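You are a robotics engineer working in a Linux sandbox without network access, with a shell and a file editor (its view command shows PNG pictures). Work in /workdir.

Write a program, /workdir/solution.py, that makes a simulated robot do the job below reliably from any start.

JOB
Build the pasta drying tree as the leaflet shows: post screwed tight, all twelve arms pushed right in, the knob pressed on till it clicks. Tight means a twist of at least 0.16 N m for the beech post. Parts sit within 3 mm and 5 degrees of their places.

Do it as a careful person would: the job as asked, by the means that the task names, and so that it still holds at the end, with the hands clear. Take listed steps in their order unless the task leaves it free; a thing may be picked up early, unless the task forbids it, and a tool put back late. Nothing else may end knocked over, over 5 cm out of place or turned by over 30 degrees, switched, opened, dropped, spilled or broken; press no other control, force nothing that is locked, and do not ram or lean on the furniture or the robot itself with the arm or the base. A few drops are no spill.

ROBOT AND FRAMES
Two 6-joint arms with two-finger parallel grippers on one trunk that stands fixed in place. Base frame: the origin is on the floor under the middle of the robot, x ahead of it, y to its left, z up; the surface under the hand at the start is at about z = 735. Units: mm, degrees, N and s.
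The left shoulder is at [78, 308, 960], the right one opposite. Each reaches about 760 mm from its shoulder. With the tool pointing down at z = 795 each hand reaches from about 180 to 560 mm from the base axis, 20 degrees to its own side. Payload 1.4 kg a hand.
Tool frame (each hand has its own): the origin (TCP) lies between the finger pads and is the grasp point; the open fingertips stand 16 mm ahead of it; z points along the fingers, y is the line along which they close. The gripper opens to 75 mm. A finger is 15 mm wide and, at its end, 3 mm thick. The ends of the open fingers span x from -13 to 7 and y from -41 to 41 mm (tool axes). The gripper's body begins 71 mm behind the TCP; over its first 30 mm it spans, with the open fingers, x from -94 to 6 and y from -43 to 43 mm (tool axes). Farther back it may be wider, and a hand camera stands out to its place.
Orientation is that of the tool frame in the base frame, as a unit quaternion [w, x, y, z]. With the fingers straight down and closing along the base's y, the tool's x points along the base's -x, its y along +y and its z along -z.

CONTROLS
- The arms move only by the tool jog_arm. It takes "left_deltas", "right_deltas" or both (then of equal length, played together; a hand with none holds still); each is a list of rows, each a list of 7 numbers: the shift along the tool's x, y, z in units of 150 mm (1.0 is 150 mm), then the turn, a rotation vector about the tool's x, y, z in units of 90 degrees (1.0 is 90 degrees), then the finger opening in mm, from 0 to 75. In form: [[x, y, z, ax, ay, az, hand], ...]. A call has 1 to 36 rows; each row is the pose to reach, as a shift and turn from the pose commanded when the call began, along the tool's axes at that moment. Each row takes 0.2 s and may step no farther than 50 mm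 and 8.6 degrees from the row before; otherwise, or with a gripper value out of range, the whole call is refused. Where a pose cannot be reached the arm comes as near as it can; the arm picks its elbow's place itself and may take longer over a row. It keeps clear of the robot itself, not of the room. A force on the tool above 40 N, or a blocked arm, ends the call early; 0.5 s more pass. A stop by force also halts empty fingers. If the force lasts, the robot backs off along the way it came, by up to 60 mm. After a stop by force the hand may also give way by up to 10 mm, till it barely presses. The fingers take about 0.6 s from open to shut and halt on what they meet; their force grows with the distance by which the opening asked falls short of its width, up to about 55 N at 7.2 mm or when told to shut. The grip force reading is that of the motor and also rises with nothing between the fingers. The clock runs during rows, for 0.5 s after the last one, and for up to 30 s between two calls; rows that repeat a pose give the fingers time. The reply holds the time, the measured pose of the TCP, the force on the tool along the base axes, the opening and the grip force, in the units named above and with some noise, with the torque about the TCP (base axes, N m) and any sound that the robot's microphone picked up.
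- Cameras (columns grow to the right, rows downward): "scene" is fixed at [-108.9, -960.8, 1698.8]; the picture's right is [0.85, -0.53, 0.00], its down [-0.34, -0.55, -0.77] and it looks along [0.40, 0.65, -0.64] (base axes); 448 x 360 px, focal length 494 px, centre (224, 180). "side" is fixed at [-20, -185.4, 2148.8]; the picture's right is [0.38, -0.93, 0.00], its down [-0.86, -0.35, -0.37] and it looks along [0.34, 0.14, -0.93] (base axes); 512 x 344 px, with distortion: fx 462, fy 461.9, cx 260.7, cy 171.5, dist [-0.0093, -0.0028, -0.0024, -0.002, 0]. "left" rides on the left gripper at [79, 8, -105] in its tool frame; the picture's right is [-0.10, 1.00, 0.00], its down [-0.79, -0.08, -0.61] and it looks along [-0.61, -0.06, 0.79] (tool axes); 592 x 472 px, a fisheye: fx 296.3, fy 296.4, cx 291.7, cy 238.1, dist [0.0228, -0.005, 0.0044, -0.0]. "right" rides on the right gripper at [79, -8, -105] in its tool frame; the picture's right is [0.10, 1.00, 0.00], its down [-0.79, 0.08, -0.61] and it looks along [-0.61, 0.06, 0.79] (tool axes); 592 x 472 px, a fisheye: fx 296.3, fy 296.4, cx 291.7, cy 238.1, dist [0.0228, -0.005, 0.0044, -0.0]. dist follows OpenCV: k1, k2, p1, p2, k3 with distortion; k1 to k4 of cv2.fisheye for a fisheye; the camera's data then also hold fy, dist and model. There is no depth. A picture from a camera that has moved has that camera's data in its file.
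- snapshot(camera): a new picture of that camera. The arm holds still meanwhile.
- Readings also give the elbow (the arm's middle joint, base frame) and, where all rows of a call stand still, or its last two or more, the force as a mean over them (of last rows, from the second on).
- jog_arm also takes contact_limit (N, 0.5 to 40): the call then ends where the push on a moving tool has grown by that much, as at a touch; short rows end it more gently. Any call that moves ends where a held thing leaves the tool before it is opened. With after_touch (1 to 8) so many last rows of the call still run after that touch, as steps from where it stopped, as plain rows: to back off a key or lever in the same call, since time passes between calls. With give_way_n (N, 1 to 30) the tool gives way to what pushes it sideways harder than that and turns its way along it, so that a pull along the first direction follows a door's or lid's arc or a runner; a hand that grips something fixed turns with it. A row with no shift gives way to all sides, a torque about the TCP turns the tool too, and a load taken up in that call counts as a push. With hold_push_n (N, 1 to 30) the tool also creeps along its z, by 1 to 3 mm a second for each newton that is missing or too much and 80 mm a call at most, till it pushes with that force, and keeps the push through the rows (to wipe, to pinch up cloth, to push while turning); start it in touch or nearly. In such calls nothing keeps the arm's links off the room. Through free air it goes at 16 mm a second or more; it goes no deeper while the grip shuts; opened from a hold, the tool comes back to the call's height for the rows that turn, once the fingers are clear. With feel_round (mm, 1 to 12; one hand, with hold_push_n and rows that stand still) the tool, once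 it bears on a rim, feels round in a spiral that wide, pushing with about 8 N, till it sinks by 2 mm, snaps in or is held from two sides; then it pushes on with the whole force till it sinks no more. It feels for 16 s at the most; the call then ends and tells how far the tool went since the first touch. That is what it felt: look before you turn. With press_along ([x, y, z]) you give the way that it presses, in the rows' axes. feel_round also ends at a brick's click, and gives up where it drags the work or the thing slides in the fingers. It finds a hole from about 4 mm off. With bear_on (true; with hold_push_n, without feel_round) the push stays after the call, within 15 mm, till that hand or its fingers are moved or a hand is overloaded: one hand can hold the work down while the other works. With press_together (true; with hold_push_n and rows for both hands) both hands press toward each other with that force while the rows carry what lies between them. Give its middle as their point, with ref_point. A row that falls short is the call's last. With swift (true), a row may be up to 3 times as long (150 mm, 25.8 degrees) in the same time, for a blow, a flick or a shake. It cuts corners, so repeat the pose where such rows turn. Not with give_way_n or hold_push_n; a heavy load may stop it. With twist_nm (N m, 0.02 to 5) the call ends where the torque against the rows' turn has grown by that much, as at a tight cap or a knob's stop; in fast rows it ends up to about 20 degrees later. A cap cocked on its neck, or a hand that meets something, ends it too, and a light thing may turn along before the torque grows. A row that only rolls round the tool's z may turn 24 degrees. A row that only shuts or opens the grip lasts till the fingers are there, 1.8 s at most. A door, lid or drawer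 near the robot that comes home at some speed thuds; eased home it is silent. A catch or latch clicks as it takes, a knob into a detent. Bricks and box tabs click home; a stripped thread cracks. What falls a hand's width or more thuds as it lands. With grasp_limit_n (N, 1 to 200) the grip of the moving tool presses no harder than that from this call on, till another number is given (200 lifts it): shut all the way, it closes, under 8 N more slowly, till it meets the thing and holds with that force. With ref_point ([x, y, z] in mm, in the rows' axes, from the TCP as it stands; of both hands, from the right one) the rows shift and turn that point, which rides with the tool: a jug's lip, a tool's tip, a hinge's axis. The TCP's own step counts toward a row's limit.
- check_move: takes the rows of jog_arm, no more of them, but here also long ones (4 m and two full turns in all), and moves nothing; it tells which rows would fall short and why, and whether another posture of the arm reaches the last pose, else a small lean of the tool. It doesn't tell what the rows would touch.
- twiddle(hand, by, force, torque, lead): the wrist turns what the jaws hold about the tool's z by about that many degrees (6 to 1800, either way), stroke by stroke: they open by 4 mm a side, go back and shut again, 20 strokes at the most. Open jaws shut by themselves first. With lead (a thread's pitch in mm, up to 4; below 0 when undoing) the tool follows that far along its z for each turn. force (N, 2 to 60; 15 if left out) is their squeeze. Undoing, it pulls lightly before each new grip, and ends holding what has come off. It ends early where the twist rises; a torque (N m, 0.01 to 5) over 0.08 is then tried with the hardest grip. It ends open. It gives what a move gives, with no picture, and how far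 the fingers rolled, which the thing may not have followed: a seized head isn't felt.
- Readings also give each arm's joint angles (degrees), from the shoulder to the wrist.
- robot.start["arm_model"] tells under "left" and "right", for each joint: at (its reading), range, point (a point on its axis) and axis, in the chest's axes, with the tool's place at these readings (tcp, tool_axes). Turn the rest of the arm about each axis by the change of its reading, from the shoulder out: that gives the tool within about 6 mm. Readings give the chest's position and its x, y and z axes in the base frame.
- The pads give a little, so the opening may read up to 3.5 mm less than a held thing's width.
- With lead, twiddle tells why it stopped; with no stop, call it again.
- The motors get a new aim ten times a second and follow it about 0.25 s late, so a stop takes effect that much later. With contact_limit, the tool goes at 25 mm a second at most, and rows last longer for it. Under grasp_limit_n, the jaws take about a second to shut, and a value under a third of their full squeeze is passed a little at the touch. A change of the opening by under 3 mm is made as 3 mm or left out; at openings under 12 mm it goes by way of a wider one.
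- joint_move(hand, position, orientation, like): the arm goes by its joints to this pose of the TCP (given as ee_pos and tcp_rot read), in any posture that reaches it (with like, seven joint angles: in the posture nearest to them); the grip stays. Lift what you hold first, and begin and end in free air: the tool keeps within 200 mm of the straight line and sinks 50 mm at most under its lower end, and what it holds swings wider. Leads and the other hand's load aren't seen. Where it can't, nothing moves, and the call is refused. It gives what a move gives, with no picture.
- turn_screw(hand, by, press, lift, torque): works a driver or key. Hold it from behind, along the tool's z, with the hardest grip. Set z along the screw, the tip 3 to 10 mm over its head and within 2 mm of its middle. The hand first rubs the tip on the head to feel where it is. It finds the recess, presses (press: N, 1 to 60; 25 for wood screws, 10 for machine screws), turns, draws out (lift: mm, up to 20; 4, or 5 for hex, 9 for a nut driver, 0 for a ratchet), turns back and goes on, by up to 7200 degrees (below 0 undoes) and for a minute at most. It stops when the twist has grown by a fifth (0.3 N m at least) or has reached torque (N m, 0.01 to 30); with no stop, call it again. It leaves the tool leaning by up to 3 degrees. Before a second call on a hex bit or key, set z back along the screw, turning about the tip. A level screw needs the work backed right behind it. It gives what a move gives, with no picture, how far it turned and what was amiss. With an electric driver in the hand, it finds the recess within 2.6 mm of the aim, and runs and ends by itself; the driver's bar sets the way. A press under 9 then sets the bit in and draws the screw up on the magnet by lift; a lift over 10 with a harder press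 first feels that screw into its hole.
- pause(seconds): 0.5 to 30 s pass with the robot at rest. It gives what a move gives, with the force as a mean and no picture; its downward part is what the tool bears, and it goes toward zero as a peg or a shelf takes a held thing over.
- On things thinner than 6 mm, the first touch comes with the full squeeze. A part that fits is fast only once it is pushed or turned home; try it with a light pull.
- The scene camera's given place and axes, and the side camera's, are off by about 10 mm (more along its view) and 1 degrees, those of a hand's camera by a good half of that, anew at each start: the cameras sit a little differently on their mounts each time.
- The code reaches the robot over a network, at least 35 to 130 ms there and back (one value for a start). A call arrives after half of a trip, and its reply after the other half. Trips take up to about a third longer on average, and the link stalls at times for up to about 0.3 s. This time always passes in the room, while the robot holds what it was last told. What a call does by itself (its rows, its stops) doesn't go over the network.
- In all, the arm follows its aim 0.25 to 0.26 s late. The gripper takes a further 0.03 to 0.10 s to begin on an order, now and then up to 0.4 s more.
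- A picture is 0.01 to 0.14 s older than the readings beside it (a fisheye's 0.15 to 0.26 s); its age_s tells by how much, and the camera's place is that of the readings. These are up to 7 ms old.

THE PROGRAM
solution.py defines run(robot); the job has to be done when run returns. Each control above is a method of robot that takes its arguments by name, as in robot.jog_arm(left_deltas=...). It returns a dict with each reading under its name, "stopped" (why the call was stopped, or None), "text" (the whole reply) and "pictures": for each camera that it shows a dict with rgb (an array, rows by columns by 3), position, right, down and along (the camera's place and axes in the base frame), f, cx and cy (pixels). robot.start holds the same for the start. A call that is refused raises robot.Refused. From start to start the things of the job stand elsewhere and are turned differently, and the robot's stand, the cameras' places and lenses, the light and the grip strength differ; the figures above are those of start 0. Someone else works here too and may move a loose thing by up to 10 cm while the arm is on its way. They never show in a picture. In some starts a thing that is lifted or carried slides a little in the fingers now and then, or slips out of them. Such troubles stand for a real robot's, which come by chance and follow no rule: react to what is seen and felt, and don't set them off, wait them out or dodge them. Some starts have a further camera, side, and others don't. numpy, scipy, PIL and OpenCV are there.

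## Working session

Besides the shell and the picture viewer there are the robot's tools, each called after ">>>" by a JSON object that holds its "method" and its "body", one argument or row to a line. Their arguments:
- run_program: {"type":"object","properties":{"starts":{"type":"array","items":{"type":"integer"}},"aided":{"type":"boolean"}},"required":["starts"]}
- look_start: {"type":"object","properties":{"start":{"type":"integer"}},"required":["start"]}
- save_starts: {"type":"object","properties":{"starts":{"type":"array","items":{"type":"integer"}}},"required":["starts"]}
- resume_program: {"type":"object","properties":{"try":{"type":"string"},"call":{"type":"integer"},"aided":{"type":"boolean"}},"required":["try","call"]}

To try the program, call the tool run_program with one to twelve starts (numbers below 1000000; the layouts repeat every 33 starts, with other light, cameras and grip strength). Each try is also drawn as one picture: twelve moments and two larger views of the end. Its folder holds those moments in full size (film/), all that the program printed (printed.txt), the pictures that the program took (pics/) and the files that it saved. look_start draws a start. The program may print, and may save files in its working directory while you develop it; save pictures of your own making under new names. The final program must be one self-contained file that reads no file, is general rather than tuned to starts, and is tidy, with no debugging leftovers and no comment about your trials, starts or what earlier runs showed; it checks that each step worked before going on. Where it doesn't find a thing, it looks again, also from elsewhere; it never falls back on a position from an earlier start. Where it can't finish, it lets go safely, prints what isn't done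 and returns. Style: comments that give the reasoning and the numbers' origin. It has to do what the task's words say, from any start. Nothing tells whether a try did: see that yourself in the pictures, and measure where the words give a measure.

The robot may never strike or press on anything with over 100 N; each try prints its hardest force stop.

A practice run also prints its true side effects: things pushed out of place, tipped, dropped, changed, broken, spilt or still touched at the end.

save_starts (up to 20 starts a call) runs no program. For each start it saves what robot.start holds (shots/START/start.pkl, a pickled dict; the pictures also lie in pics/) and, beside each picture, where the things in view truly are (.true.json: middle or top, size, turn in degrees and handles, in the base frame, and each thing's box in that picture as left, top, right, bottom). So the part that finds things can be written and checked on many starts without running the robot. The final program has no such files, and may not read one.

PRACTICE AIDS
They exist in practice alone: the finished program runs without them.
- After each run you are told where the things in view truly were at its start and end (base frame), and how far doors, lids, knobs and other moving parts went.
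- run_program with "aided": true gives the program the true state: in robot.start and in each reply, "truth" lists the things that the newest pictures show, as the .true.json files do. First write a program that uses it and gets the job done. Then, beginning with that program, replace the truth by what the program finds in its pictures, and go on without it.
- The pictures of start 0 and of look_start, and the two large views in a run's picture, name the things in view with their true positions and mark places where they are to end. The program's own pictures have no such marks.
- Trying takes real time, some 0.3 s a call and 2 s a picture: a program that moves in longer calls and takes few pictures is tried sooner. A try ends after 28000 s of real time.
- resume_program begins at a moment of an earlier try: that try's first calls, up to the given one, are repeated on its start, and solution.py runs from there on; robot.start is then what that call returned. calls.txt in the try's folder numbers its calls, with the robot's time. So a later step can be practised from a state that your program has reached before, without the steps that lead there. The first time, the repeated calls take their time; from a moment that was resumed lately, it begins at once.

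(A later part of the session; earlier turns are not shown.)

>>> {"method": "run_program", "body": {
  "starts": [13,5,8,17,27,28],
  "aided": true
}}

```text
start 13: the program ran to its end; ended at 705 s after 416 calls; force stops 0; side effects: none; picture: runs/018_start13/film.png
truly, at the start (base frame, mm): marble foot middle [565.0, -69.0, 752.0], turned -115.0 degrees; dowel arm middle [559.0, 267.0, 757.0], turned -15.0 degrees; dowel arm middle [549.0, 230.0, 757.0], turned -15.0 degrees; dowel arm middle [540.0, 193.0, 757.0], turned -15.0 degrees; dowel arm middle [530.0, 157.0, 757.0], turned -15.0 degrees; dowel arm middle [526.0, 118.0, 757.0], turned -14.0 degrees; dowel arm middle [527.0, 79.0, 757.0], turned -15.0 degrees; dowel arm middle [335.0, -309.0, 757.0], turned 38.0 degrees; dowel arm middle [358.0, -339.0, 757.0], turned 38.0 degrees; dowel arm middle [381.0, -369.0, 757.0], turned 38.0 degrees; dowel arm middle [404.0, -399.0, 757.0], turned 38.0 degrees; dowel arm middle [427.0, -429.0, 757.0], turned 38.0 degrees; dowel arm middle [451.0, -459.0, 757.0], turned 38.0 degrees; beech post middle [432.0, 59.0, 757.0], turned 3.0 degrees; red top knob middle [335.0, -172.0, 751.0], turned 152.0 degrees; arm holder middle [393.0, -384.0, 746.0], turned -52.0 degrees
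truly, at the end (base frame, mm): marble foot middle [379.0, -65.0, 752.0], turned -115.0 degrees; dowel arm middle [398.0, 12.0, 952.0], turned -104.0 degrees; dowel arm middle [434.0, -8.0, 928.0], turned -134.0 degrees; dowel arm middle [454.0, -40.0, 904.0], turned -162.0 degrees; dowel arm middle [455.0, -86.0, 880.0], turned 164.0 degrees; dowel arm middle [435.0, -121.0, 856.0], turned 135.0 degrees; dowel arm middle [355.0, 11.0, 977.0], turned -72.0 degrees; dowel arm middle [321.0, -10.0, 856.0], turned -43.0 degrees; dowel arm middle [301.0, -50.0, 880.0], turned -11.0 degrees; dowel arm middle [302.0, -87.0, 904.0], turned 16.0 degrees; dowel arm middle [323.0, -122.0, 928.0], turned 46.0 degrees; dowel arm middle [361.0, -142.0, 952.0], turned 77.0 degrees; dowel arm middle [402.0, -141.0, 977.0], turned 107.0 degrees; beech post middle [379.0, -65.0, 884.0], turned -43.0 degrees; red top knob middle [379.0, -65.0, 1022.0], turned 149.0 degrees; arm holder middle [392.0, -384.0, 746.0], turned -52.0 degrees
Trouble: the post does not take the thread.
The tree is built.

start 5: the program ran to its end; ended at 620 s after 364 calls; force stops 0; side effects: none; picture: runs/018_start5/film.png
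truly, at the start (base frame, mm): marble foot middle [428.0, 3.0, 752.0], turned 0.0 degrees; dowel arm middle [599.0, 465.0, 757.0], turned -13.0 degrees; dowel arm middle [590.0, 428.0, 757.0], turned -13.0 degrees; dowel arm middle [582.0, 391.0, 757.0], turned -13.0 degrees; dowel arm middle [573.0, 354.0, 757.0], turned -13.0 degrees; dowel arm middle [564.0, 317.0, 757.0], turned -13.0 degrees; dowel arm middle [555.0, 280.0, 757.0], turned -13.0 degrees; dowel arm middle [329.0, -178.0, 757.0], turned 17.0 degrees; dowel arm middle [340.0, -215.0, 757.0], turned 17.0 degrees; dowel arm middle [352.0, -251.0, 757.0], turned 17.0 degrees; dowel arm middle [363.0, -287.0, 757.0], turned 17.0 degrees; dowel arm middle [374.0, -324.0, 757.0], turned 17.0 degrees; dowel arm middle [385.0, -360.0, 757.0], turned 17.0 degrees; beech post middle [309.0, 168.0, 872.0], turned -103.0 degrees; red top knob middle [281.0, -80.0, 757.0], turned -117.0 degrees; arm holder middle [357.0, -269.0, 746.0], turned -73.0 degrees
truly, at the end (base frame, mm): marble foot middle [395.0, 69.0, 752.0], turned 86.0 degrees; dowel arm middle [370.0, 144.0, 977.0], turned -71.0 degrees; dowel arm middle [414.0, 146.0, 952.0], turned -104.0 degrees; dowel arm middle [450.0, 127.0, 928.0], turned -134.0 degrees; dowel arm middle [470.0, 96.0, 904.0], turned -160.0 degrees; dowel arm middle [473.0, 51.0, 880.0], turned 167.0 degrees; dowel arm middle [454.0, 15.0, 856.0], turned 137.0 degrees; dowel arm middle [341.0, 10.0, 928.0], turned -133.0 degrees; dowel arm middle [378.0, -9.0, 952.0], turned -103.0 degrees; dowel arm middle [419.0, -7.0, 977.0], turned -73.0 degrees; dowel arm middle [335.0, 121.0, 856.0], turned -41.0 degrees; dowel arm middle [317.0, 82.0, 880.0], turned -9.0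 degrees; dowel arm middle [319.0, 45.0, 904.0], turned 17.0 degrees; beech post middle [395.0, 69.0, 884.0], turned -42.0 degrees; red top knob middle [395.0, 69.0, 1022.0], turned -69.0 degrees; arm holder middle [356.0, -265.0, 746.0], turned -73.0 degrees
The tree is built.

start 8: the program ran to its end; ended at 184 s after 95 calls; force stops 0; side effects: none; picture: runs/018_start8/film.png
truly, at the start (base frame, mm): marble foot middle [281.0, 75.0, 752.0], turned 84.0 degrees; dowel arm middle [406.0, 536.0, 757.0], turned 1.0 degrees; dowel arm middle [407.0, 498.0, 757.0], turned 1.0 degrees; dowel arm middle [408.0, 460.0, 757.0], turned 1.0 degrees; dowel arm middle [409.0, 422.0, 757.0], turned 1.0 degrees; dowel arm middle [409.0, 384.0, 757.0], turned 1.0 degrees; dowel arm middle [425.0, 347.0, 757.0], turned 2.0 degrees; dowel arm middle [343.0, -149.0, 757.0], turned 16.0 degrees; dowel arm middle [353.0, -186.0, 757.0], turned 16.0 degrees; dowel arm middle [364.0, -222.0, 757.0], turned 16.0 degrees; dowel arm middle [374.0, -259.0, 757.0], turned 16.0 degrees; dowel arm middle [385.0, -295.0, 757.0], turned 16.0 degrees; dowel arm middle [396.0, -332.0, 757.0], turned 16.0 degrees; beech post middle [322.0, 314.0, 757.0], turned 40.0 degrees; red top knob middle [399.0, -69.0, 751.0], turned 113.0 degrees; post holder middle [250.0, 283.0, 746.0], turned -89.0 degrees
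truly, at the end (base frame, mm): marble foot middle [396.0, 93.0, 752.0], turned 80.0 degrees; dowel arm middle [406.0, 536.0, 757.0], turned 1.0 degrees; dowel arm middle [407.0, 498.0, 757.0], turned 1.0 degrees; dowel arm middle [408.0, 460.0, 757.0], turned 1.0 degrees; dowel arm middle [409.0, 422.0, 757.0], turned 1.0 degrees; dowel arm middle [409.0, 384.0, 757.0], turned 1.0 degrees; dowel arm middle [425.0, 347.0, 757.0], turned 2.0 degrees; dowel arm middle [343.0, -149.0, 757.0], turned 16.0 degrees; dowel arm middle [353.0, -186.0, 757.0], turned 16.0 degrees; dowel arm middle [364.0, -222.0, 757.0], turned 16.0 degrees; dowel arm middle [374.0, -259.0, 757.0], turned 16.0 degrees; dowel arm middle [385.0, -295.0, 757.0], turned 16.0 degrees; dowel arm middle [396.0, -332.0, 757.0], turned 16.0 degrees; beech post middle [771.0, 704.0, 757.0], turned -110.0 degrees; red top knob middle [237.0, -357.0, 757.0], turned 90.0 degrees; arm holder middle [408.0, 442.0, 746.0], turned -89.0 degrees
Trouble: the left hand missed the post.
Trouble: the right hand missed the post.
Trouble: an arm was stopped on its way.
Trouble: an arm was stopped on its way.
Trouble: an arm was stopped on its way.
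Trouble: an arm was stopped on its way.

start 17: the program ran to its end; ended at 720 s after 475 calls; force stops 0; side effects: none; picture: runs/018_start17/film.png
truly, at the start (base frame, mm): marble foot middle [527.0, 117.0, 752.0], turned 2.0 degrees; dowel arm middle [523.0, 444.0, 757.0], turned 26.0 degrees; dowel arm middle [539.0, 410.0, 757.0], turned 26.0 degrees; dowel arm middle [556.0, 376.0, 757.0], turned 26.0 degrees; dowel arm middle [573.0, 342.0, 757.0], turned 26.0 degrees; dowel arm middle [590.0, 307.0, 757.0], turned 26.0 degrees; dowel arm middle [606.0, 273.0, 757.0], turned 26.0 degrees; dowel arm middle [445.0, -206.0, 757.0], turned 33.0 degrees; dowel arm middle [466.0, -238.0, 757.0], turned 33.0 degrees; dowel arm middle [487.0, -269.0, 757.0], turned 33.0 degrees; dowel arm middle [508.0, -301.0, 757.0], turned 33.0 degrees; dowel arm middle [529.0, -333.0, 757.0], turned 33.0 degrees; dowel arm middle [550.0, -365.0, 757.0], turned 33.0 degrees; beech post middle [351.0, 216.0, 872.0], turned -109.0 degrees; red top knob middle [437.0, -91.0, 751.0], turned 116.0 degrees; arm holder middle [497.0, -285.0, 746.0], turned -57.0 degrees
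truly, at the end (base frame, mm): marble foot middle [389.0, 37.0, 752.0], turned 77.0 degrees; dowel arm middle [363.0, 112.0, 977.0], turned -70.0 degrees; dowel arm middle [405.0, 115.0, 952.0], turned -102.0 degrees; dowel arm middle [440.0, 98.0, 928.0], turned -130.0 degrees; dowel arm middle [466.0, 65.0, 904.0], turned -160.0 degrees; dowel arm middle [469.0, 20.0, 880.0], turned 167.0 degrees; dowel arm middle [449.0, -15.0, 856.0], turned 138.0 degrees; dowel arm middle [328.0, 88.0, 856.0], turned -40.0 degrees; dowel arm middle [311.0, 49.0, 880.0], turned -8.0 degrees; dowel arm middle [315.0, 9.0, 904.0], turned 21.0 degrees; dowel arm middle [340.0, -24.0, 928.0], turned 51.0 degrees; dowel arm middle [378.0, -41.0, 952.0], turned 82.0 degrees; dowel arm middle [415.0, -38.0, 977.0], turned 108.0 degrees; beech post middle [389.0, 37.0, 884.0], turned -40.0 degrees; red top knob middle [389.0, 37.0, 1022.0], turned -14.0 degrees; post holder middle [349.0, 212.0, 746.0], turned -109.0 degrees
The tree is built.

start 27: the program ran to its end; ended at 1578 s after 413 calls; force stops 14, the hardest at 52 N; side effects: pt arm6 is still touched; pt arm7 is still touched; picture: runs/018_start27/film.png
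truly, at the start (base frame, mm): marble foot middle [557.0, 35.0, 752.0], turned 94.0 degrees; dowel arm middle [425.0, 377.0, 757.0], turned 17.0 degrees; dowel arm middle [436.0, 340.0, 757.0], turned 17.0 degrees; dowel arm middle [448.0, 304.0, 757.0], turned 17.0 degrees; dowel arm middle [459.0, 268.0, 757.0], turned 17.0 degrees; dowel arm middle [470.0, 231.0, 757.0], turned 17.0 degrees; dowel arm middle [485.0, 196.0, 757.0], turned 17.0 degrees; dowel arm middle [469.0, -159.0, 757.0], turned -13.0 degrees; dowel arm middle [460.0, -196.0, 757.0], turned -13.0 degrees; dowel arm middle [452.0, -233.0, 757.0], turned -13.0 degrees; dowel arm middle [443.0, -270.0, 757.0], turned -13.0 degrees; dowel arm middle [435.0, -308.0, 757.0], turned -13.0 degrees; dowel arm middle [426.0, -345.0, 757.0], turned -13.0 degrees; beech post middle [397.0, 156.0, 757.0], turned 39.0 degrees; red top knob middle [227.0, -100.0, 751.0], turned -61.0 degrees; post holder middle [346.0, 90.0, 746.0], turned -73.0 degrees
truly, at the end (base frame, mm): marble foot middle [469.0, 34.0, 752.0], turned -102.0 degrees; dowel arm middle [425.0, 377.0, 757.0], turned 17.0 degrees; dowel arm middle [436.0, 340.0, 757.0], turned 17.0 degrees; dowel arm middle [448.0, 304.0, 757.0], turned 17.0 degrees; dowel arm middle [459.0, 268.0, 757.0], turned 17.0 degrees; dowel arm middle [470.0, 231.0, 757.0], turned 17.0 degrees; dowel arm middle [438.0, 116.0, 860.0], turned -69.0 degrees; dowel arm middle [381.0, -92.0, 1314.0], turned 118.0 degrees; dowel arm middle [458.0, -197.0, 757.0], turned -12.0 degrees; dowel arm middle [450.0, -234.0, 757.0], turned -12.0 degrees; dowel arm middle [442.0, -271.0, 757.0], turned -12.0 degrees; dowel arm middle [434.0, -308.0, 757.0], turned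 -12.0 degrees; dowel arm middle [426.0, -345.0, 757.0], turned -12.0 degrees; beech post middle [469.0, 34.0, 884.0], turned 112.0 degrees; red top knob middle [241.0, -133.0, 757.0], turned -73.0 degrees; post holder middle [341.0, 97.0, 746.0], turned -65.0 degrees
Trouble: a hand is not where it has to push.
Trouble: row 4 steps farther than a row can; nothing moved.
Trouble: an arm was stopped on its way.
Trouble: a hand is not where it has to push.
Trouble: a hand is not where it has to push.
Trouble: a hand is not where it has to push.

start 28: the program ran to its end; ended at 852 s after 517 calls; force stops 0; side effects: none; picture: runs/018_start28/film.png
truly, at the start (base frame, mm): marble foot middle [496.0, -86.0, 752.0], turned 77.0 degrees; dowel arm middle [407.0, 319.0, 757.0], turned -26.0 degrees; dowel arm middle [390.0, 285.0, 757.0], turned -26.0 degrees; dowel arm middle [374.0, 251.0, 757.0], turned -26.0 degrees; dowel arm middle [357.0, 217.0, 757.0], turned -26.0 degrees; dowel arm middle [341.0, 182.0, 757.0], turned -26.0 degrees; dowel arm middle [324.0, 148.0, 757.0], turned -26.0 degrees; dowel arm middle [341.0, -285.0, 757.0], turned 16.0 degrees; dowel arm middle [351.0, -322.0, 757.0], turned 16.0 degrees; dowel arm middle [362.0, -359.0, 757.0], turned 16.0 degrees; dowel arm middle [372.0, -395.0, 757.0], turned 16.0 degrees; dowel arm middle [382.0, -432.0, 757.0], turned 16.0 degrees; dowel arm middle [392.0, -468.0, 757.0], turned 16.0 degrees; beech post middle [349.0, -67.0, 757.0], turned -57.0 degrees; red top knob middle [326.0, -194.0, 751.0], turned 3.0 degrees; post holder middle [277.0, 19.0, 746.0], turned -87.0 degrees
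truly, at the end (base frame, mm): marble foot middle [396.0, -63.0, 752.0], turned 37.0 degrees; dowel arm middle [450.0, 1.0, 927.0], turned -130.0 degrees; dowel arm middle [470.0, -36.0, 904.0], turned -160.0 degrees; dowel arm middle [473.0, -82.0, 880.0], turned 166.0 degrees; dowel arm middle [454.0, -117.0, 856.0], turned 137.0 degrees; dowel arm middle [372.0, 13.0, 977.0], turned 108.0 degrees; dowel arm middle [415.0, 14.0, 952.0], turned 76.0 degrees; dowel arm middle [379.0, -140.0, 952.0], turned -102.0 degrees; dowel arm middle [418.0, -139.0, 976.0], turned -74.0 degrees; dowel arm middle [338.0, -8.0, 856.0], turned -43.0 degrees; dowel arm middle [318.0, -48.0, 880.0], turned -10.0 degrees; dowel arm middle [319.0, -85.0, 904.0], turned 16.0 degrees; dowel arm middle [341.0, -121.0, 928.0], turned 46.0 degrees; beech post middle [396.0, -63.0, 884.0], turned -42.0 degrees; red top knob middle [396.0, -63.0, 1022.0], turned 163.0 degrees; arm holder middle [367.0, -379.0, 746.0], turned -75.0 degrees
Trouble: the arm sits badly in the left hand.
Trouble: the arm sits badly in the right hand.
The tree is built.
```

View /workdir/runs/018_start8/film.png

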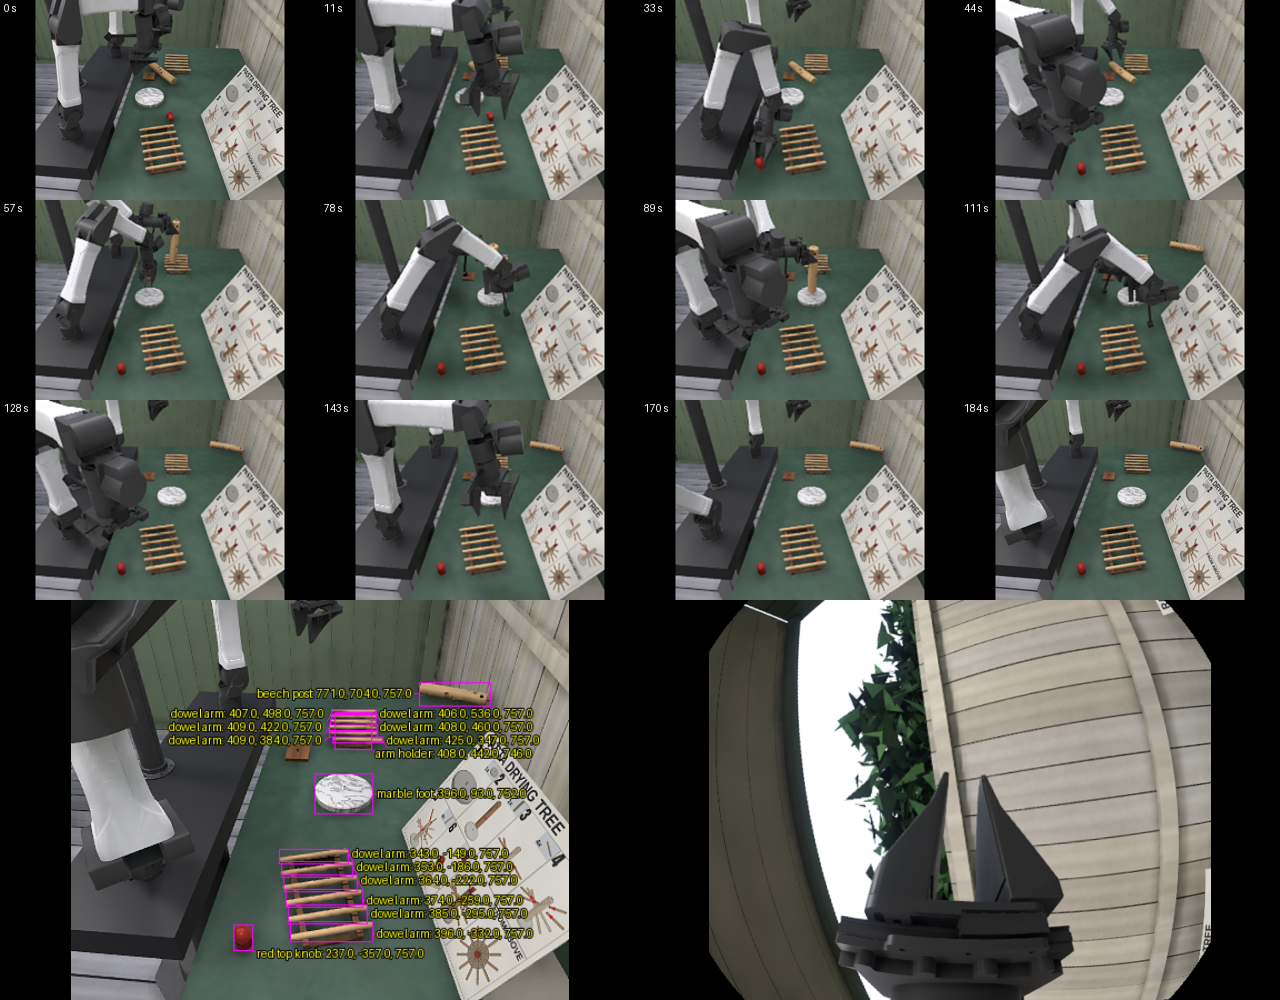

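```bash
cd /workdir; W=250 ./lg.sh 018_start8 24 75 "see . (rack|dowel|fingers|knob|foot)|rack" | head -90
```

```text
[24] TRUTH marbl[281,75,752,84,0] beech[322,314,757,40,90] red t[237,-357,757,90,0]
[24] post plan 56.98 ('left', (185, 5.0, 100))
[25] play r rows=12 t=41.5 at [254.2 -443.2 1040.9] lag [0.2 -0.1 0.7 0.3 -0.3 -0.2] F [-0.4 -0.4 -1.4] w 48.1 
[26] play l rows=11 t=44.3 at [287.7 370.3 818.1] lag [-0.1 -1.6 0.4 -0.3 -0.3 0.2] F [0.6 0.1 1.2] w 62.1 
[27] see l post n=124 share=0.83 m=7 res=0.26 [-1.36 -0.97 3.77 -0.53 -0.26 0.07 -0.12] off [1. -1.2 0.8]
[28] play l rows=8 t=46.7 at [285.7 361. 760.] lag [0. -0.4 0. -0.3 -0.5 0.4] F [0.1 0.1 2.3] w 62.1 
[29] play l rows=2 t=47.9 at [285.7 360.1 759.2] lag [0. 0.5 0.9 -0.1 -0.2 0.4] F [-2.5 1.9 0.1] w 43.5 {'grasp_limit_n': 200} 
[30] play l rows=6 t=49.9 at [283.4 362.1 807.] lag [1.9 -1.3 2.6 -0.7 -0.7 -0.1] F [0.8 0.4 -3.5] w 43.5 
[31] TRUTH marbl[281,75,752,84,0] beech[320,316,803,41,89] red t[237,-357,757,90,0]
[31] see l post n=125 share=0.61 m=4 res=0.20 [0.67 0.59 0.18 -0.26 -0. 0.27 -0.01] held off [1.8 -0. 1.]
[31] see l post n=125 share=0.61 m=4 res=0.19 [0.66 0.6 0.18 -0.26 -0. 0.27 -0.01] held off [1.8 0. 1.]
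[31] see l post n=125 share=0.60 m=4 res=0.20 [0.67 0.6 0.18 -0.27 0. 0.28 -0.01] held off [1.8 0. 1.]
[32] play l rows=14 t=53.5 at [392.9 398.1 976.1] lag [3.7 0.8 13.8 1.3 -3. -0.2] F [1.5 1. -1.8] w 43.5 
[33] play r rows=12 t=56.6 at [281.5 55.9 837.1] lag [-0.1 0.9 -1. 0. 0.2 0.7] F [-1.1 -1.3 1.] w 26.0 
[34] TRUTH marbl[281,75,752,84,0] beech[392,397,916,-44,3] red t[237,-357,757,90,0]
[35] play r rows=6 t=58.6 at [280.7 71.4 779.] lag [-0.3 0. -1.1 -0.1 0.1 0.] F [0.6 0.7 1.8] w 26.0 
[36] play r rows=2 t=59.9 at [280.4 71.9 778.7] lag [0. -0.5 -0.8 0. -0.1 0.] F [-1.1 -4.5 1.7] w 6.9 {'grasp_limit_n': 200} 
[37] play r rows=19 t=64.3 at [397.8 89.2 779.9] lag [16.7 7.8 7.7 1.8 -4.1 0.2] F [-6.7 -5.3 -6.2] w 6.9 
[38] play r rows=5 t=65.9 at [396.2 89.3 779.8] lag [10.5 6.6 7.8 1.1 -3.4 0.1] F [4.1 4.6 -5.6] w 6.9 
[39] play r rows=8 t=68.3 at [394.1 73. 835.7] lag [0. -0.1 1.8 0. 0. 0.2] F [3.4 3. 0.3] w 25.1 
[40] TRUTH marbl[396,93,752,80,0] beech[392,397,916,-44,3] red t[237,-357,757,90,0]
[41] play r rows=14 t=72.0 at [257. -441.1 1040.4] lag [-2.3 -1.9 1.2 -0.2 0.1 -0.2] F [1.9 -1.2 1.1] w 25.1 
[42] play l rows=10 t=74.6 at [391.6 89.8 972.6] lag [1.4 -0.4 4.4 -0.8 -1.2 0.8] F [-0.9 1.2 -2.2] w 43.5 
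[43] TRUTH marbl[396,93,752,80,0] beech[393,91,914,-40,1] red t[237,-357,757,90,0]
[43] see l post n=90 share=0.50 m=7 res=0.19 [0.6 0.47 1.77 0.21 -0.02 0.51 -0.22] held off [0.9 -0.2 1.]
[43] see l post n=89 share=0.50 m=4 res=0.20 [0.63 0.49 1.79 0.21 -0.02 0.51 -0.2] held off [1. -0.2 1.]
[43] see l post n=90 share=0.49 m=4 res=0.21 [0.65 0.49 1.79 0.21 -0.03 0.51 -0.2] held off [1. -0.2 1.]
[43] viewpoint 105 55 0 12.34 [(19.35890441061219, 15)]
[44] play r rows=13 t=78.0 at [418.3 -2.4 848.4] lag [1.3 6. -0.3 0.5 -0.2 0.4] F [-3.1 -0.3 0.7] w 75.0 
[45] see r post n=73 share=0.93 m=2 res=0.24 [1.66 -2.13 -0.85 -0.33 -0.45 -0.37 0.03] held off [0.7 -1.3 -2.4]
[45] post off [3.96 0.05 -4.56 -0.48 -0.71 -0.]
[46] play l rows=6 t=80.1 at [393.2 90.3 969.] lag [1.4 0. 3.3 -0.8 -0.9 0.6] F [-0.8 -0.6 -1.1] w 43.5 
[46] viewpoint 60 70 40 37.9 [(19.35890441061219, 15), (104.83074703979644, 80)]
[47] play r rows=12 t=83.1 at [344.1 0.7 823.3] lag [0.1 0.8 -0.5 -0.2 -0.1 -0.] F [0.1 -0.7 1.4] w 75.0 
[48] TRUTH marbl[396,93,752,80,0] beech[396,93,910,-40,0] red t[237,-357,757,90,0]
[48] see r post n=54 share=0.76 m=10 res=0.13 [-0.49 -0.13 -1.41 0.07 0.01 0.04 0.2] held off [0.2 -1.5 -3.]
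[48] see r post n=54 share=0.80 m=4 res=0.15 [-2.67 -2.23 -1.5 -0.34 0.53 -0.05 0.13] held off [-0.8 -2.7 -3.1]
[48] see r post n=54 share=0.80 m=4 res=0.14 [-2.73 -2.29 -1.47 -0.27 0.47 -0.07 0.13] held off [-1. -2.9 -3.1]
[48] post off [-0.91 -0.74 -7.3 -0.07 0.2 -0.]
[49] play l rows=3 t=84.8 at [393.4 90. 961.5] lag [0.9 -0.3 3.1 -1.1 -1. 0.6] F [-1. 1.8 -1.] w 43.5 
[50] TRUTH marbl[396,93,752,80,0] beech[396,93,903,-40,1] red t[237,-357,757,90,0]
[50] see r post n=47 share=0.66 m=7 res=0.44 [-0.34 -0.66 0.42 -0.11 -0.04 0.02 0.24] held off [0.2 -1.9 -1.9]
[50] see r post n=49 share=0.69 m=7 res=0.37 [-0.87 -1.3 0.97 -0.05 -0.17 -0.03 0.22] held off [-0.7 -2.7 -1.4]
[50] see r post n=52 share=0.60 m=7 res=0.59 [-1.66 -1.65 0.86 -0.08 0.01 -0.04 0.23] held off [-1. -3. -1.5]
[50] post off [-0.4 -0.65 -0.39 -0.16 0.01 0.]
[51] play r rows=16 t=88.9 at [256.4 -442.6 1039.2] lag [-2.1 -0.4 2.3 -0.1 0.2 0.1] F [0. 0.3 -1.6] w 75.0 
[52] play l rows=36 t=96.8 at [393.9 95.2 951.8] lag [-4.3 2.1 -13.3 2. 2.6 -0.6] F [0. -0.5 3.5] w 43.5 
[53] play l rows=12 t=99.8 at [397.5 94.1 953.] lag [-1.5 1.5 -5.9 0.7 1.6 0.3] F [-3. -0.3 4.2] w 43.5 
[54] play l rows=5 t=101.4 at [401.4 93.1 959.7] lag [0.4 -0.8 6.9 -0.2 -2.1 -0.8] F [0.6 -0.3 -4.8] w 43.5 
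[54] rise 6.73
[55] play l rows=2 t=102.4 at [397.9 94. 953.3] lag [-0.4 0.1 -0.3 0. -0. 0.] F [-0.3 0.5 2.2] w 43.5 
[55] CHECKPOINT screw_post0
[56] play l rows=19 t=107.7 at [397.2 87.6 846.] lag [-1. 0.9 -0.7 0. -0.1 0.2] F [-1. 2.2 1.] w 72.5 
[56] viewpoint 105 70 0 18.27 ()
[57] play r rows=14 t=111.2 at [436.7 -43.5 860.7] lag [-1.6 1.6 -2.1 0.4 -0.5 0.3] F [-3.9 0.2 1.3] w 75.0 
[58] TRUTH marbl[396,93,752,80,0] beech[770,700,757,-110,90] red t[237,-357,757,90,0]
[58] see r tree n=126 share=0.51 m=4 res=0.25 [-3.74 1.73 0.84 -0.11 -0.18 0.07 -0.04] off [-374.4 -608.3 127.8]
[59] play l rows=21 t=118.8 at [396.3 94.1 844.9] lag [-0.9 0.8 -0.3 -0.1 0. -0.2] F [-2.4 -0.2 0.6] w 0.0 {'grasp_limit_n': 30.0} 
[59] twist [0.04 -0.05 0.06]
[59] MISHAP eback (most recent call last):
[60] play l rows=11 t=121.8 at [386.7 149.6 862.1] lag [-0.4 0.4 2.5 -0. -0.1 -0.3] F [-0.4 -0.8 -1.3] w 17.9 
[61] play l rows=12 t=124.8 at [258.8 435.8 1038.8] lag [-0.9 0.9 1.7 0.1 0.1 0.6] F [-1.9 -1.3 -2.3] w 17.9 
[62] play r rows=14 t=128.2 at [254.7 -444.3 1042.8] lag [-0.1 1.2 -1.2 -0.1 0.1 -0.4] F [2.3 -1.3 1.1] w 75.0 
[63] play l rows=5 t=129.9 at [283.6 319.1 1050.9] lag [-2.2 0.5 1.1 0.4 0. -0.1] F [0. 0.3 -1.8] w 74.8 
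[63] play r rows=5 t=129.9 at [280.6 -322.3 1053.4] lag [-0. 0.4 0.3 -0.2 0.2 -0.4] F [0.7 0.1 1.7] w 75.0 
[64] TRUTH marbl[396,93,752,80,0] beech[771,704,757,-110,90] red t[237,-357,757,90,0]
[66] play l rows=9 t=132.6 at [436.1 239.5 1041.5] lag [2.1 -0.5 0.2 0.2 -0.2 0.5] F [-2.8 2.1 -1.8] w 74.8 
[66] play r rows=9 t=132.6 at [438.1 -242. 1046.9] lag [1.8 0.9 0.3 -0.1 -0.3 -0.2] F [-2.8 0.1 -1.5] w 75.0 
[69] play l rows=10 t=135.5 at [343.8 140.6 1039.7] lag [-0.9 -2.2 0.5 -0.1 -0.1 -0.4] F [-2.8 0.8 -2.5] w 74.8 
[69] play r rows=10 t=135.5 at [341.5 -137.1 1044.6] lag [0.2 2.1 0.5 0.1 -0.1 0.5] F [2.5 0.6 2.9] w 75.0 
[72] play l rows=10 t=138.4 at [409.7 358.4 1038.8] lag [-0.9 0.5 0.6 -0.1 0. -0.1] F [-2.3 -0.1 -1.4] w 74.8 
[72] play r rows=10 t=138.4 at [405. -362.4 1043.8] lag [-0. -0.3 0.4 0. 0.2 0.4] F [-2.3 0.8 -0.5] w 75.0 
[74] foot 1.28 [396. 90. 0.]
[74] see l tree n=159 share=0.35 m=1 res=0.10 [1.73 0.8 -0.72 0.18 -0.05 0.03 -0.03] off [-373.3 -612.3 126.5]
[74] see r tree n=96 share=0.46 m=0 res=0.10 [0.81 -0.6 -0.77 -0.13 0.02 -0.02 -0.02] off [-374.1 -613. 126.4]
[74] see l tree n=188 share=0.36 m=0 res=0.15 [0.87 -0.11 -0.41 0.05 0.14 -0.01 -0.02] off [-373.7 -612.9 126.8]
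[74] see r tree n=137 share=0.46 m=2 res=0.10 [-0.14 0.26 1.17 -0.04 0.01 -0.06 -0.05] off [-375. -612.3 128.4]
[74] see l tree n=97 share=0.36 m=7 res=0.13 [0.64 -0.3 -0.44 0.24 -0.58 -0.05 -0.12] off [-375.6 -613.5 126.7]
[74] see r tree n=46 share=0.48 m=0 res=0.18 [-0.35 2.36 -0.14 -0.02 0.02 -0. -0.02] off [-375.2 -610.3 127.]
[74] review [('tree', ([0.35, 0.46, 0.36, 0.46, 0.36, 0.48]))]
[74] review [('knob', ([0.97, 0.92, 0.88])), ('dowel', ([1. , 1. , 1. , 0.98])), ('dowel', ([1., 1., 1., 1.])), ('dowel', ([1., 1., 1., 1.])), ('dowel', ([1., 1., 1.])), ('dowel', ([1., 1.])), ('dowel', ([1., 1.])), ('dowel', ([1. , 0.98, 0.96, 1.]))
[74] CHECKPOINT screw_post0
[75] play l rows=11 t=142.7 at [260.9 436.3 1039.3] lag [-3. 0.3 1.1 -0.1 0.3 0.8] F [1.5 1.7 1.4] w 74.8 
```

```bash
cd /workdir && python3 - <<'E'
import glob,re
for d in sorted(glob.glob('runs/01[3-8]_*')):
    try: L=open(d+'/dbg.txt').read().split('\n')
    except: continue
    plan=''
    for i,l in enumerate(L):
        if 'post plan' in l: plan=l.split('plan')[1]
        if '] rise' in l:
            P=[re.search(r'at \[(.*?)\] lag \[(.*?)\] F \[(.*?)\]',x) for x in L[i-3:i]]
            print(d[5:],l[:22],plan[6:],' | '.join(f"z{p[1].split()[2]} lag{p[2].split()[2]} F{p[3].split()[2]}" for p in P if p))
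E
W=250 ./lg.sh 018_start13 36 100 "see . (rack|dowel|fingers|knob|foot)|rack|viewpoint" | grep -E "TRUTH|post off|rise|rows=(36|1[0-9]) .* w 43|MISHAP" | cut -c1-170
```

```text
013_start0 [53] rise 2.37  ('left', (65, 19.0, 110)) z829.7 lag-8.5 F0.4 | z830. lag-6.7 F3. | z832.3 lag13.3 F-8.5
013_start11 [80] rise 1.98  ('right', (65, 19.0, 110)) z834.4 lag-8.7 F-3.8 | z834.5 lag-6.7 F5. | z836.5 lag14.4 F-5.1
013_start14 [83] rise 2.39  ('left', (65, 19.0, 100)) z833.4 lag-10.4 F0.1 | z832. lag-9. F3.1 | z834.3 lag12.4 F-7.7
013_start3 [112] rise 2.34  ('left', (80, 19.0, 100)) z845.3 lag-10.9 F5.8 | z845.5 lag-8. F3.1 | z847.8 lag13.4 F-3.8
013_start9 [81] rise 7.63  ('left', (140, 5.0, 100)) z908.6 lag11.1 F-1.3 | z901. lag6.4 F-2.5 | z908.6 lag10.1 F-2.
013_start9 [99] rise 0.56  ('left', (140, 5.0, 100)) z907.1 lag18.6 F-3. | z905.5 lag3.7 F11.9 | z906.1 lag15.2 F-5.5
015_start0 [87] rise 2.66  ('left', (65, 19.0, 110)) z829.9 lag-9.3 F-2.8 | z829.6 lag-6.6 F4.1 | z832.3 lag13.1 F-5.4
015_start11 [56] rise 2.89  ('right', (65, 19.0, 110)) z831.7 lag-10.9 F8.3 | z833.2 lag-9.5 F6.5 | z836.1 lag13.3 F-6.2
015_start14 [85] rise 2.48  ('left', (95, 19.0, 100)) z862.4 lag-10.3 F1.3 | z861.2 lag-7.4 F3.5 | z863.7 lag13.1 F-8.2
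015_start3 [66] rise 2.2  ('left', (80, 19.0, 100)) z847.2 lag-7.3 F-2.5 | z847.5 lag-5.3 F2.8 | z849.7 lag13.5 F-8.3
015_start6 [56] rise 2.68  ('right', (80, 19.0, 110)) z848.6 lag-8.6 F-1.6 | z848.8 lag-7.6 F5.7 | z851.5 lag13.5 F-6.9
015_start9 [102] rise 1.05  ('left', (140, 5.0, 110)) z902.7 lag-24.9 F5.5 | z908.4 lag-5.2 F0.6 | z909.5 lag15.2 F-7.4
016_start11 [57] rise 1.99  ('right', (65, 19.0, 110)) z832.4 lag-10. F4.2 | z833.7 lag-7.6 F4.3 | z835.7 lag14.1 F-4.5
016_start12 [71] rise 3.01  ('right', (185, 19.0, 110)) z950.3 lag-12.8 F3.8 | z951.2 lag-8.6 F3.3 | z954.2 lag14.7 F-9.8
016_start2 [113] rise 2.92  ('right', (95, 19.0, 110)) z861.4 lag-11.3 F3. | z860.8 lag-8.8 F4.7 | z863.7 lag11.8 F-5.4
016_start3 [66] rise 2.56  ('left', (80, 19.0, 100)) z848.1 lag-8.6 F-4.2 | z847.1 lag-8.3 F6.4 | z849.7 lag12.7 F-6.9
016_start4 [70] rise 1.83 ('left', (155, 5.0, 100)) z918.2 lag-8. F0.2 | z920.1 lag-2.4 F-0.6 | z921.9 lag12.2 F-9.1
016_start9 [60] rise 7.62  ('left', (140, 5.0, 100)) z906.5 lag-14.6 F0. | z908. lag-5.9 F2.9 | z915.6 lag8.4 F-3.2
016_start9 [76] rise 1.65  ('left', (140, 5.0, 100)) z904.3 lag-8.7 F-3. | z905.5 lag-2.5 F-2.8 | z907.2 lag13.5 F-6.3
017_start13 [67] rise 8.31  ('left', (95, 19.0, 110)) z865.9 lag-2.7 F0.3 | z866.5 lag-3.7 F2.4 | z874.8 lag8.9 F-3.6
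017_start13 [83] rise 7.89  ('left', (95, 19.0, 110)) z865.6 lag-7.7 F3.1 | z866.4 lag-6.4 F5.2 | z874.3 lag8.9 F-3.8
017_start13 [99] rise 1.42  ('left', (95, 19.0, 110)) z863.7 lag-3.8 F-0.5 | z865.1 lag-2. F1. | z866.5 lag15.7 F-6.8
017_start19 [57] rise 2.29  ('left', (170, 5.0, 100)) z932.9 lag-8. F1.5 | z933.8 lag-2.9 F3.4 | z936.1 lag8.9 F-8.9
017_start2 [89] rise 2.15  ('right', (95, 19.0, 110)) z867.2 lag-9.5 F-0.6 | z865.9 lag-7.8 F1.9 | z868. lag12.6 F-9.9
017_start26 [107] rise 2.46 ('left', (95, 19.0, 100)) z861.3 lag-9.5 F3.6 | z861.2 lag-8.8 F5.6 | z863.7 lag13. F-6.8
017_start4 [66] rise 1.59  ('left', (155, 5.0, 100)) z920.2 lag-9.4 F1. | z923.3 lag-4.6 F1.1 | z924.9 lag13.4 F-9.7
017_start7 [88] rise 2.85  ('left', (95, 19.0, 110)) z861.4 lag-8.7 F2.2 | z859.9 lag-8.3 F6.9 | z862.7 lag12.5 F-6.8
018_start13 [64] rise 8.08  ('left', (95, 19.0, 110)) z865.7 lag-5.1 F0.4 | z866.5 lag-4.5 F2.9 | z874.6 lag9.1 F-4.2
018_start13 [78] rise 7.61  ('left', (95, 19.0, 110)) z866. lag-4.3 F-0.7 | z865.9 lag-5.1 F1.3 | z873.5 lag9.6 F-4.7
018_start13 [92] rise 8.56  ('left', (95, 19.0, 110)) z865.8 lag-6.9 F-1.8 | z865.5 lag-6.9 F3.1 | z874.1 lag8.6 F-3.
018_start13 [124] rise 7.27  ('left', (95, 19.0, 110)) z867.8 lag-4.4 F-1.8 | z867.5 lag-3.6 F3.6 | z874.8 lag9.6 F-3.8
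018_start13 [140] rise 2.21  ('left', (95, 19.0, 110)) z864.8 lag-5.4 F0.9 | z864.1 lag-1.3 F1.5 | z866.3 lag14.8 F-3.6
018_start17 [55] rise 2.12  ('right', (95, 19.0, 110)) z863.7 lag-10.4 F0. | z863.7 lag-7.1 F3.6 | z865.8 lag14.1 F-9.6
018_start27 [77] rise 3.2  ('left', (95, 19.0, 110)) z863.8 lag-9.4 F-2.5 | z861.8 lag-6. F2.8 | z865. lag14.1 F-8.
018_start28 [64] rise 3.17 ('left', (95, 19.0, 110)) z864.1 lag-9.5 F-3.9 | z862.9 lag-6.7 F1.1 | z866.1 lag14.4 F-7.9
018_start5 [52] rise 3.04  ('right', (95, 19.0, 110)) z862. lag-10.8 F3. | z861.8 lag-9.6 F6.6 | z864.9 lag14.4 F-6.6
018_start8 [54] rise 6.73  ('left', (185, 5.0, 100)) z951.8 lag-13.3 F3.5 | z953. lag-5.9 F4.2 | z959.7 lag6.9 F-4.8
[41] TRUTH marbl[565,-69,752,-115,0] beech[356,298,803,0,90] red t[520,-296,757,121,0]
[42] play l rows=12 t=67.2 at [390.7 394.4 890.7] lag [5.2 4.1 11.6 0.9 -2.9 0.4] F [1.8 0.7 -3.4] w 43.4 
[44] TRUTH marbl[565,-69,752,-115,0] beech[395,396,918,-42,4] red t[520,-296,757,121,0]
[50] TRUTH marbl[374,-71,752,-136,0] beech[395,396,918,-42,4] red t[520,-296,757,121,0]
[52] play l rows=11 t=90.4 at [366. -69.9 882.6] lag [3.2 -0.3 6.7 -0.9 -1.3 1.] F [0.4 1.6 -3.] w 43.4 
[53] TRUTH marbl[374,-71,752,-136,0] beech[373,-70,910,-62,2] red t[520,-296,757,121,0]
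[55] post off [3.65 -1.87 -1.87 -1.51 -1.48 -0.01]
[58] TRUTH marbl[374,-71,752,-136,0] beech[374,-67,908,-62,1] red t[520,-296,757,121,0]
[58] post off [2.84 -2.51 -0.71 -0.21 -0.51 -0.]
[60] TRUTH marbl[374,-71,752,-136,0] beech[375,-69,908,-62,0] red t[520,-296,757,121,0]
[60] post off [-0.09 -0.09 -0.29 0.25 -0.17 0.]
[62] play l rows=36 t=112.1 at [372.7 -59.1 865.7] lag [-2.4 1.9 -5.1 1.2 1.3 -0.4] F [-1.6 1.9 0.4] w 43.4 
[63] play l rows=13 t=115.3 at [383. -63.7 866.5] lag [-0.7 3.4 -4.5 1.3 1.2 0.2] F [-2.9 0.4 2.9] w 43.4 
[64] rise 8.08
[66] play l rows=14 t=121.8 at [363.8 -68.3 888.4] lag [3.1 -2.3 7.6 -1.7 -1.6 1.2] F [-0.7 -1. -0.3] w 43.4 
[67] TRUTH marbl[374,-71,752,-136,0] beech[372,-70,917,-63,3] red t[520,-296,757,121,0]
[69] TRUTH marbl[374,-71,752,-136,0] beech[372,-70,916,-63,3] red t[520,-296,757,121,0]
[69] post off [5.81 -4.17 -7.23 -1.68 -1.62 -0.01]
[72] TRUTH marbl[374,-71,752,-136,0] beech[374,-71,911,-62,0] red t[520,-296,757,121,0]
[72] post off [2.05 2.21 -1.57 0.74 -0.73 0.]
[74] TRUTH marbl[374,-71,752,-136,0] beech[374,-70,909,-62,1] red t[520,-296,757,121,0]
[74] post off [0.34 -0.11 -0.17 0.1 -0.22 -0.]
[76] play l rows=36 t=142.9 at [371.4 -59.5 866.] lag [-1.5 2.7 -4.3 1. 0.9 -0.7] F [-0.7 -1. -0.7] w 43.4 
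[77] play l rows=14 t=146.3 at [383.2 -64.2 865.9] lag [0.4 3.3 -5.1 1.5 0.4 0.5] F [-3.4 0.1 1.3] w 43.4 
[78] rise 7.61
[80] play l rows=14 t=152.9 at [363.3 -69.7 891.2] lag [2.9 -1.6 6.4 -1.5 -1.4 0.9] F [-0.8 0.6 -1.3] w 43.4 
[81] TRUTH marbl[374,-71,752,-136,0] beech[372,-70,919,-62,2] red t[520,-296,757,121,0]
[83] post off [4.35 -4.5 -10.69 -1.76 -1.18 -0.]
[86] TRUTH marbl[374,-71,752,-136,0] beech[373,-71,908,-62,0] red t[520,-296,757,121,0]
[86] post off [2.3 1.59 -1.31 0.65 -0.66 0.]
[88] TRUTH marbl[374,-71,752,-136,0] beech[374,-72,908,-63,0] red t[520,-296,757,121,0]
[88] post off [0.58 0.25 -1.05 0.18 -0.42 -0.]
[90] play l rows=36 t=174.2 at [370.4 -61.3 865.8] lag [-2.2 4.3 -6.9 1.9 1. -0.3] F [1.3 -1.4 -1.8] w 43.4 
[91] play l rows=15 t=177.8 at [381.2 -64.5 865.5] lag [1.5 4.2 -6.9 1.9 0.2 0.7] F [-3.6 0.3 3.1] w 43.4 
[92] rise 8.56
[93] MISHAP Traceback (most recent call last):
[95] play l rows=13 t=185.7 at [260.6 430.6 1035.2] lag [-1.4 1. 2.4 0.2 -0. 0.5] F [-1.4 -0.8 -4.3] w 43.4 
[98] TRUTH marbl[374,-71,752,-136,0] beech[311,318,1053,-72,68] red t[520,-296,757,121,0]
```

```bash
cd /workdir && W=200 ./lg.sh 018_start13 50 64 "see . (rack|dowel|fingers|knob)|rack|viewpoint" | cut -c1-170; python3 pic.py 018_start13 53 55 58 60
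```

```text
[50] TRUTH marbl[374,-71,752,-136,0] beech[395,396,918,-42,4] red t[520,-296,757,121,0]
[50] see r foot n=85 share=0.96 m=1 res=0.20 [5.13 2.81 0.39 -0.04 -0.13 0. 0.01] off [-0.2 1. 0.9]
[51] play r rows=11 t=87.6 at [256.9 -444.8 1041.9] lag [-1.7 -0.7 1. -0.3 0.3 -0.3] F [0.8 -0.6 -1.3] w 25.1 
[52] play l rows=11 t=90.4 at [366. -69.9 882.6] lag [3.2 -0.3 6.7 -0.9 -1.3 1.] F [0.4 1.6 -3.] w 43.4 
[53] TRUTH marbl[374,-71,752,-136,0] beech[373,-70,910,-62,2] red t[520,-296,757,121,0]
[53] see l post n=34 share=0.62 m=4 res=0.14 [2.1 0.65 -0.3 0.4 0.4 0. -0.04] held off [0.2 0.2 0.5]
[53] see l post n=34 share=0.68 m=3 res=0.20 [1.72 0.72 -0.25 0.6 1.53 -0. -0.02] held off [2.3 -0.1 0.4]
[53] see l post n=35 share=0.74 m=1 res=0.24 [1.72 0.71 -0.24 0.58 1.57 -0.01 -0.] held off [2.4 -0.1 0.4]
[53] see l foot n=17 share=1.00 m=3 res=0.28 [2.1 -0.51 0.34 -0.29 -0.33 0.21 -0.] off [1.6 0.3 0.8]
[54] play r rows=13 t=93.8 at [398. -157.4 849.5] lag [-0.9 0.1 -1.5 0.6 -0.3 0.1] F [0.8 -0.1 0.8] w 74.8 
[55] see r foot n=80 share=0.86 m=7 res=0.35 [-1.66 -0.17 1.45 0.04 0.12 0.03 0.06] off [-1.7 0.6 1.8]
[55] see r post n=53 share=0.73 m=4 res=0.29 [1.66 -0.46 -0.84 -0.05 -0.48 -0.53 0.07] held off [0.2 -2. -1.2]
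[55] see r post n=53 share=0.71 m=1 res=0.25 [1.65 -0.29 -0.91 -0.05 -0.49 -0.53 0.07] held off [0.1 -1.8 -1.3]
[55] see r post n=53 share=0.71 m=1 res=0.25 [1.64 -0.28 -0.91 -0.05 -0.49 -0.53 0.07] held off [0.1 -1.8 -1.3]
[55] post off [3.65 -1.87 -1.87 -1.51 -1.48 -0.01]
[56] play l rows=7 t=95.9 at [365.7 -69.4 879.5] lag [4.1 -0.6 7.1 -1.3 -1.6 1.1] F [0.9 -0.9 -2.8] w 43.4 
[57] play r rows=14 t=99.3 at [318.9 -159. 823.] lag [2.6 -1. -0.2 -0. -0.2 -0.5] F [1.2 -0.6 -3.1] w 74.8 
[58] TRUTH marbl[374,-71,752,-136,0] beech[374,-67,908,-62,1] red t[520,-296,757,121,0]
[58] see r foot n=81 share=0.86 m=6 res=0.22 [-0.29 0.33 1.66 0.15 0.3 -0.08 -0.04] off [-1. 0.8 2.3]
[58] see r post n=46 share=0.69 m=12 res=0.32 [-1.05 1.62 0.02 -0.19 -0.03 0.04 -0.17] held off [-2.1 -0.4 -1.2]
[58] see r post n=44 share=0.78 m=14 res=0.22 [-1.68 1.26 -6.05 -0.25 0.16 0.05 -0.27] held off [-2.3 -0.6 -7.3]
[58] see r post n=44 share=0.83 m=10 res=0.25 [-1.71 1.21 -5.99 -0.25 0.15 0.03 -0.27] held off [-2.4 -0.6 -7.2]
[58] post off [2.84 -2.51 -0.71 -0.21 -0.51 -0.]
[59] play l rows=3 t=100.7 at [367.4 -70.5 879.3] lag [4.2 -0.6 6.7 -1.2 -1.5 1.1] F [-0.6 -0.1 -1.9] w 43.4 
[60] TRUTH marbl[374,-71,752,-136,0] beech[375,-69,908,-62,0] red t[520,-296,757,121,0]
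[60] see r foot n=79 share=0.84 m=1 res=0.24 [0.04 -0.24 0.24 -0. 0.06 -0.04 0.] off [-0.5 0.4 1.]
[60] see r post n=45 share=0.90 m=8 res=0.28 [0.54 0.66 0.31 -0.17 0.27 0.01 -0.25] held off [-0.9 -0.4 -7.3]
[60] post off [-0.09 -0.09 -0.29 0.25 -0.17 0.]
[61] play r rows=15 t=104.3 at [256.2 -444.6 1041.6] lag [-1.5 -0.8 1. -0.6 0.2 0.1] F [1. -1.6 0.4] w 74.8 
[62] play l rows=36 t=112.1 at [372.7 -59.1 865.7] lag [-2.4 1.9 -5.1 1.2 1.3 -0.4] F [-1.6 1.9 0.4] w 43.4 
[63] play l rows=13 t=115.3 at [383. -63.7 866.5] lag [-0.7 3.4 -4.5 1.3 1.2 0.2] F [-2.9 0.4 2.9] w 43.4 
[64] play l rows=5 t=116.8 at [385.8 -68.4 874.6] lag [-0.8 -3.2 9.1 -2. -0.4 -1.] F [0.7 0.5 -4.2] w 43.4 
[64] rise 8.08
```

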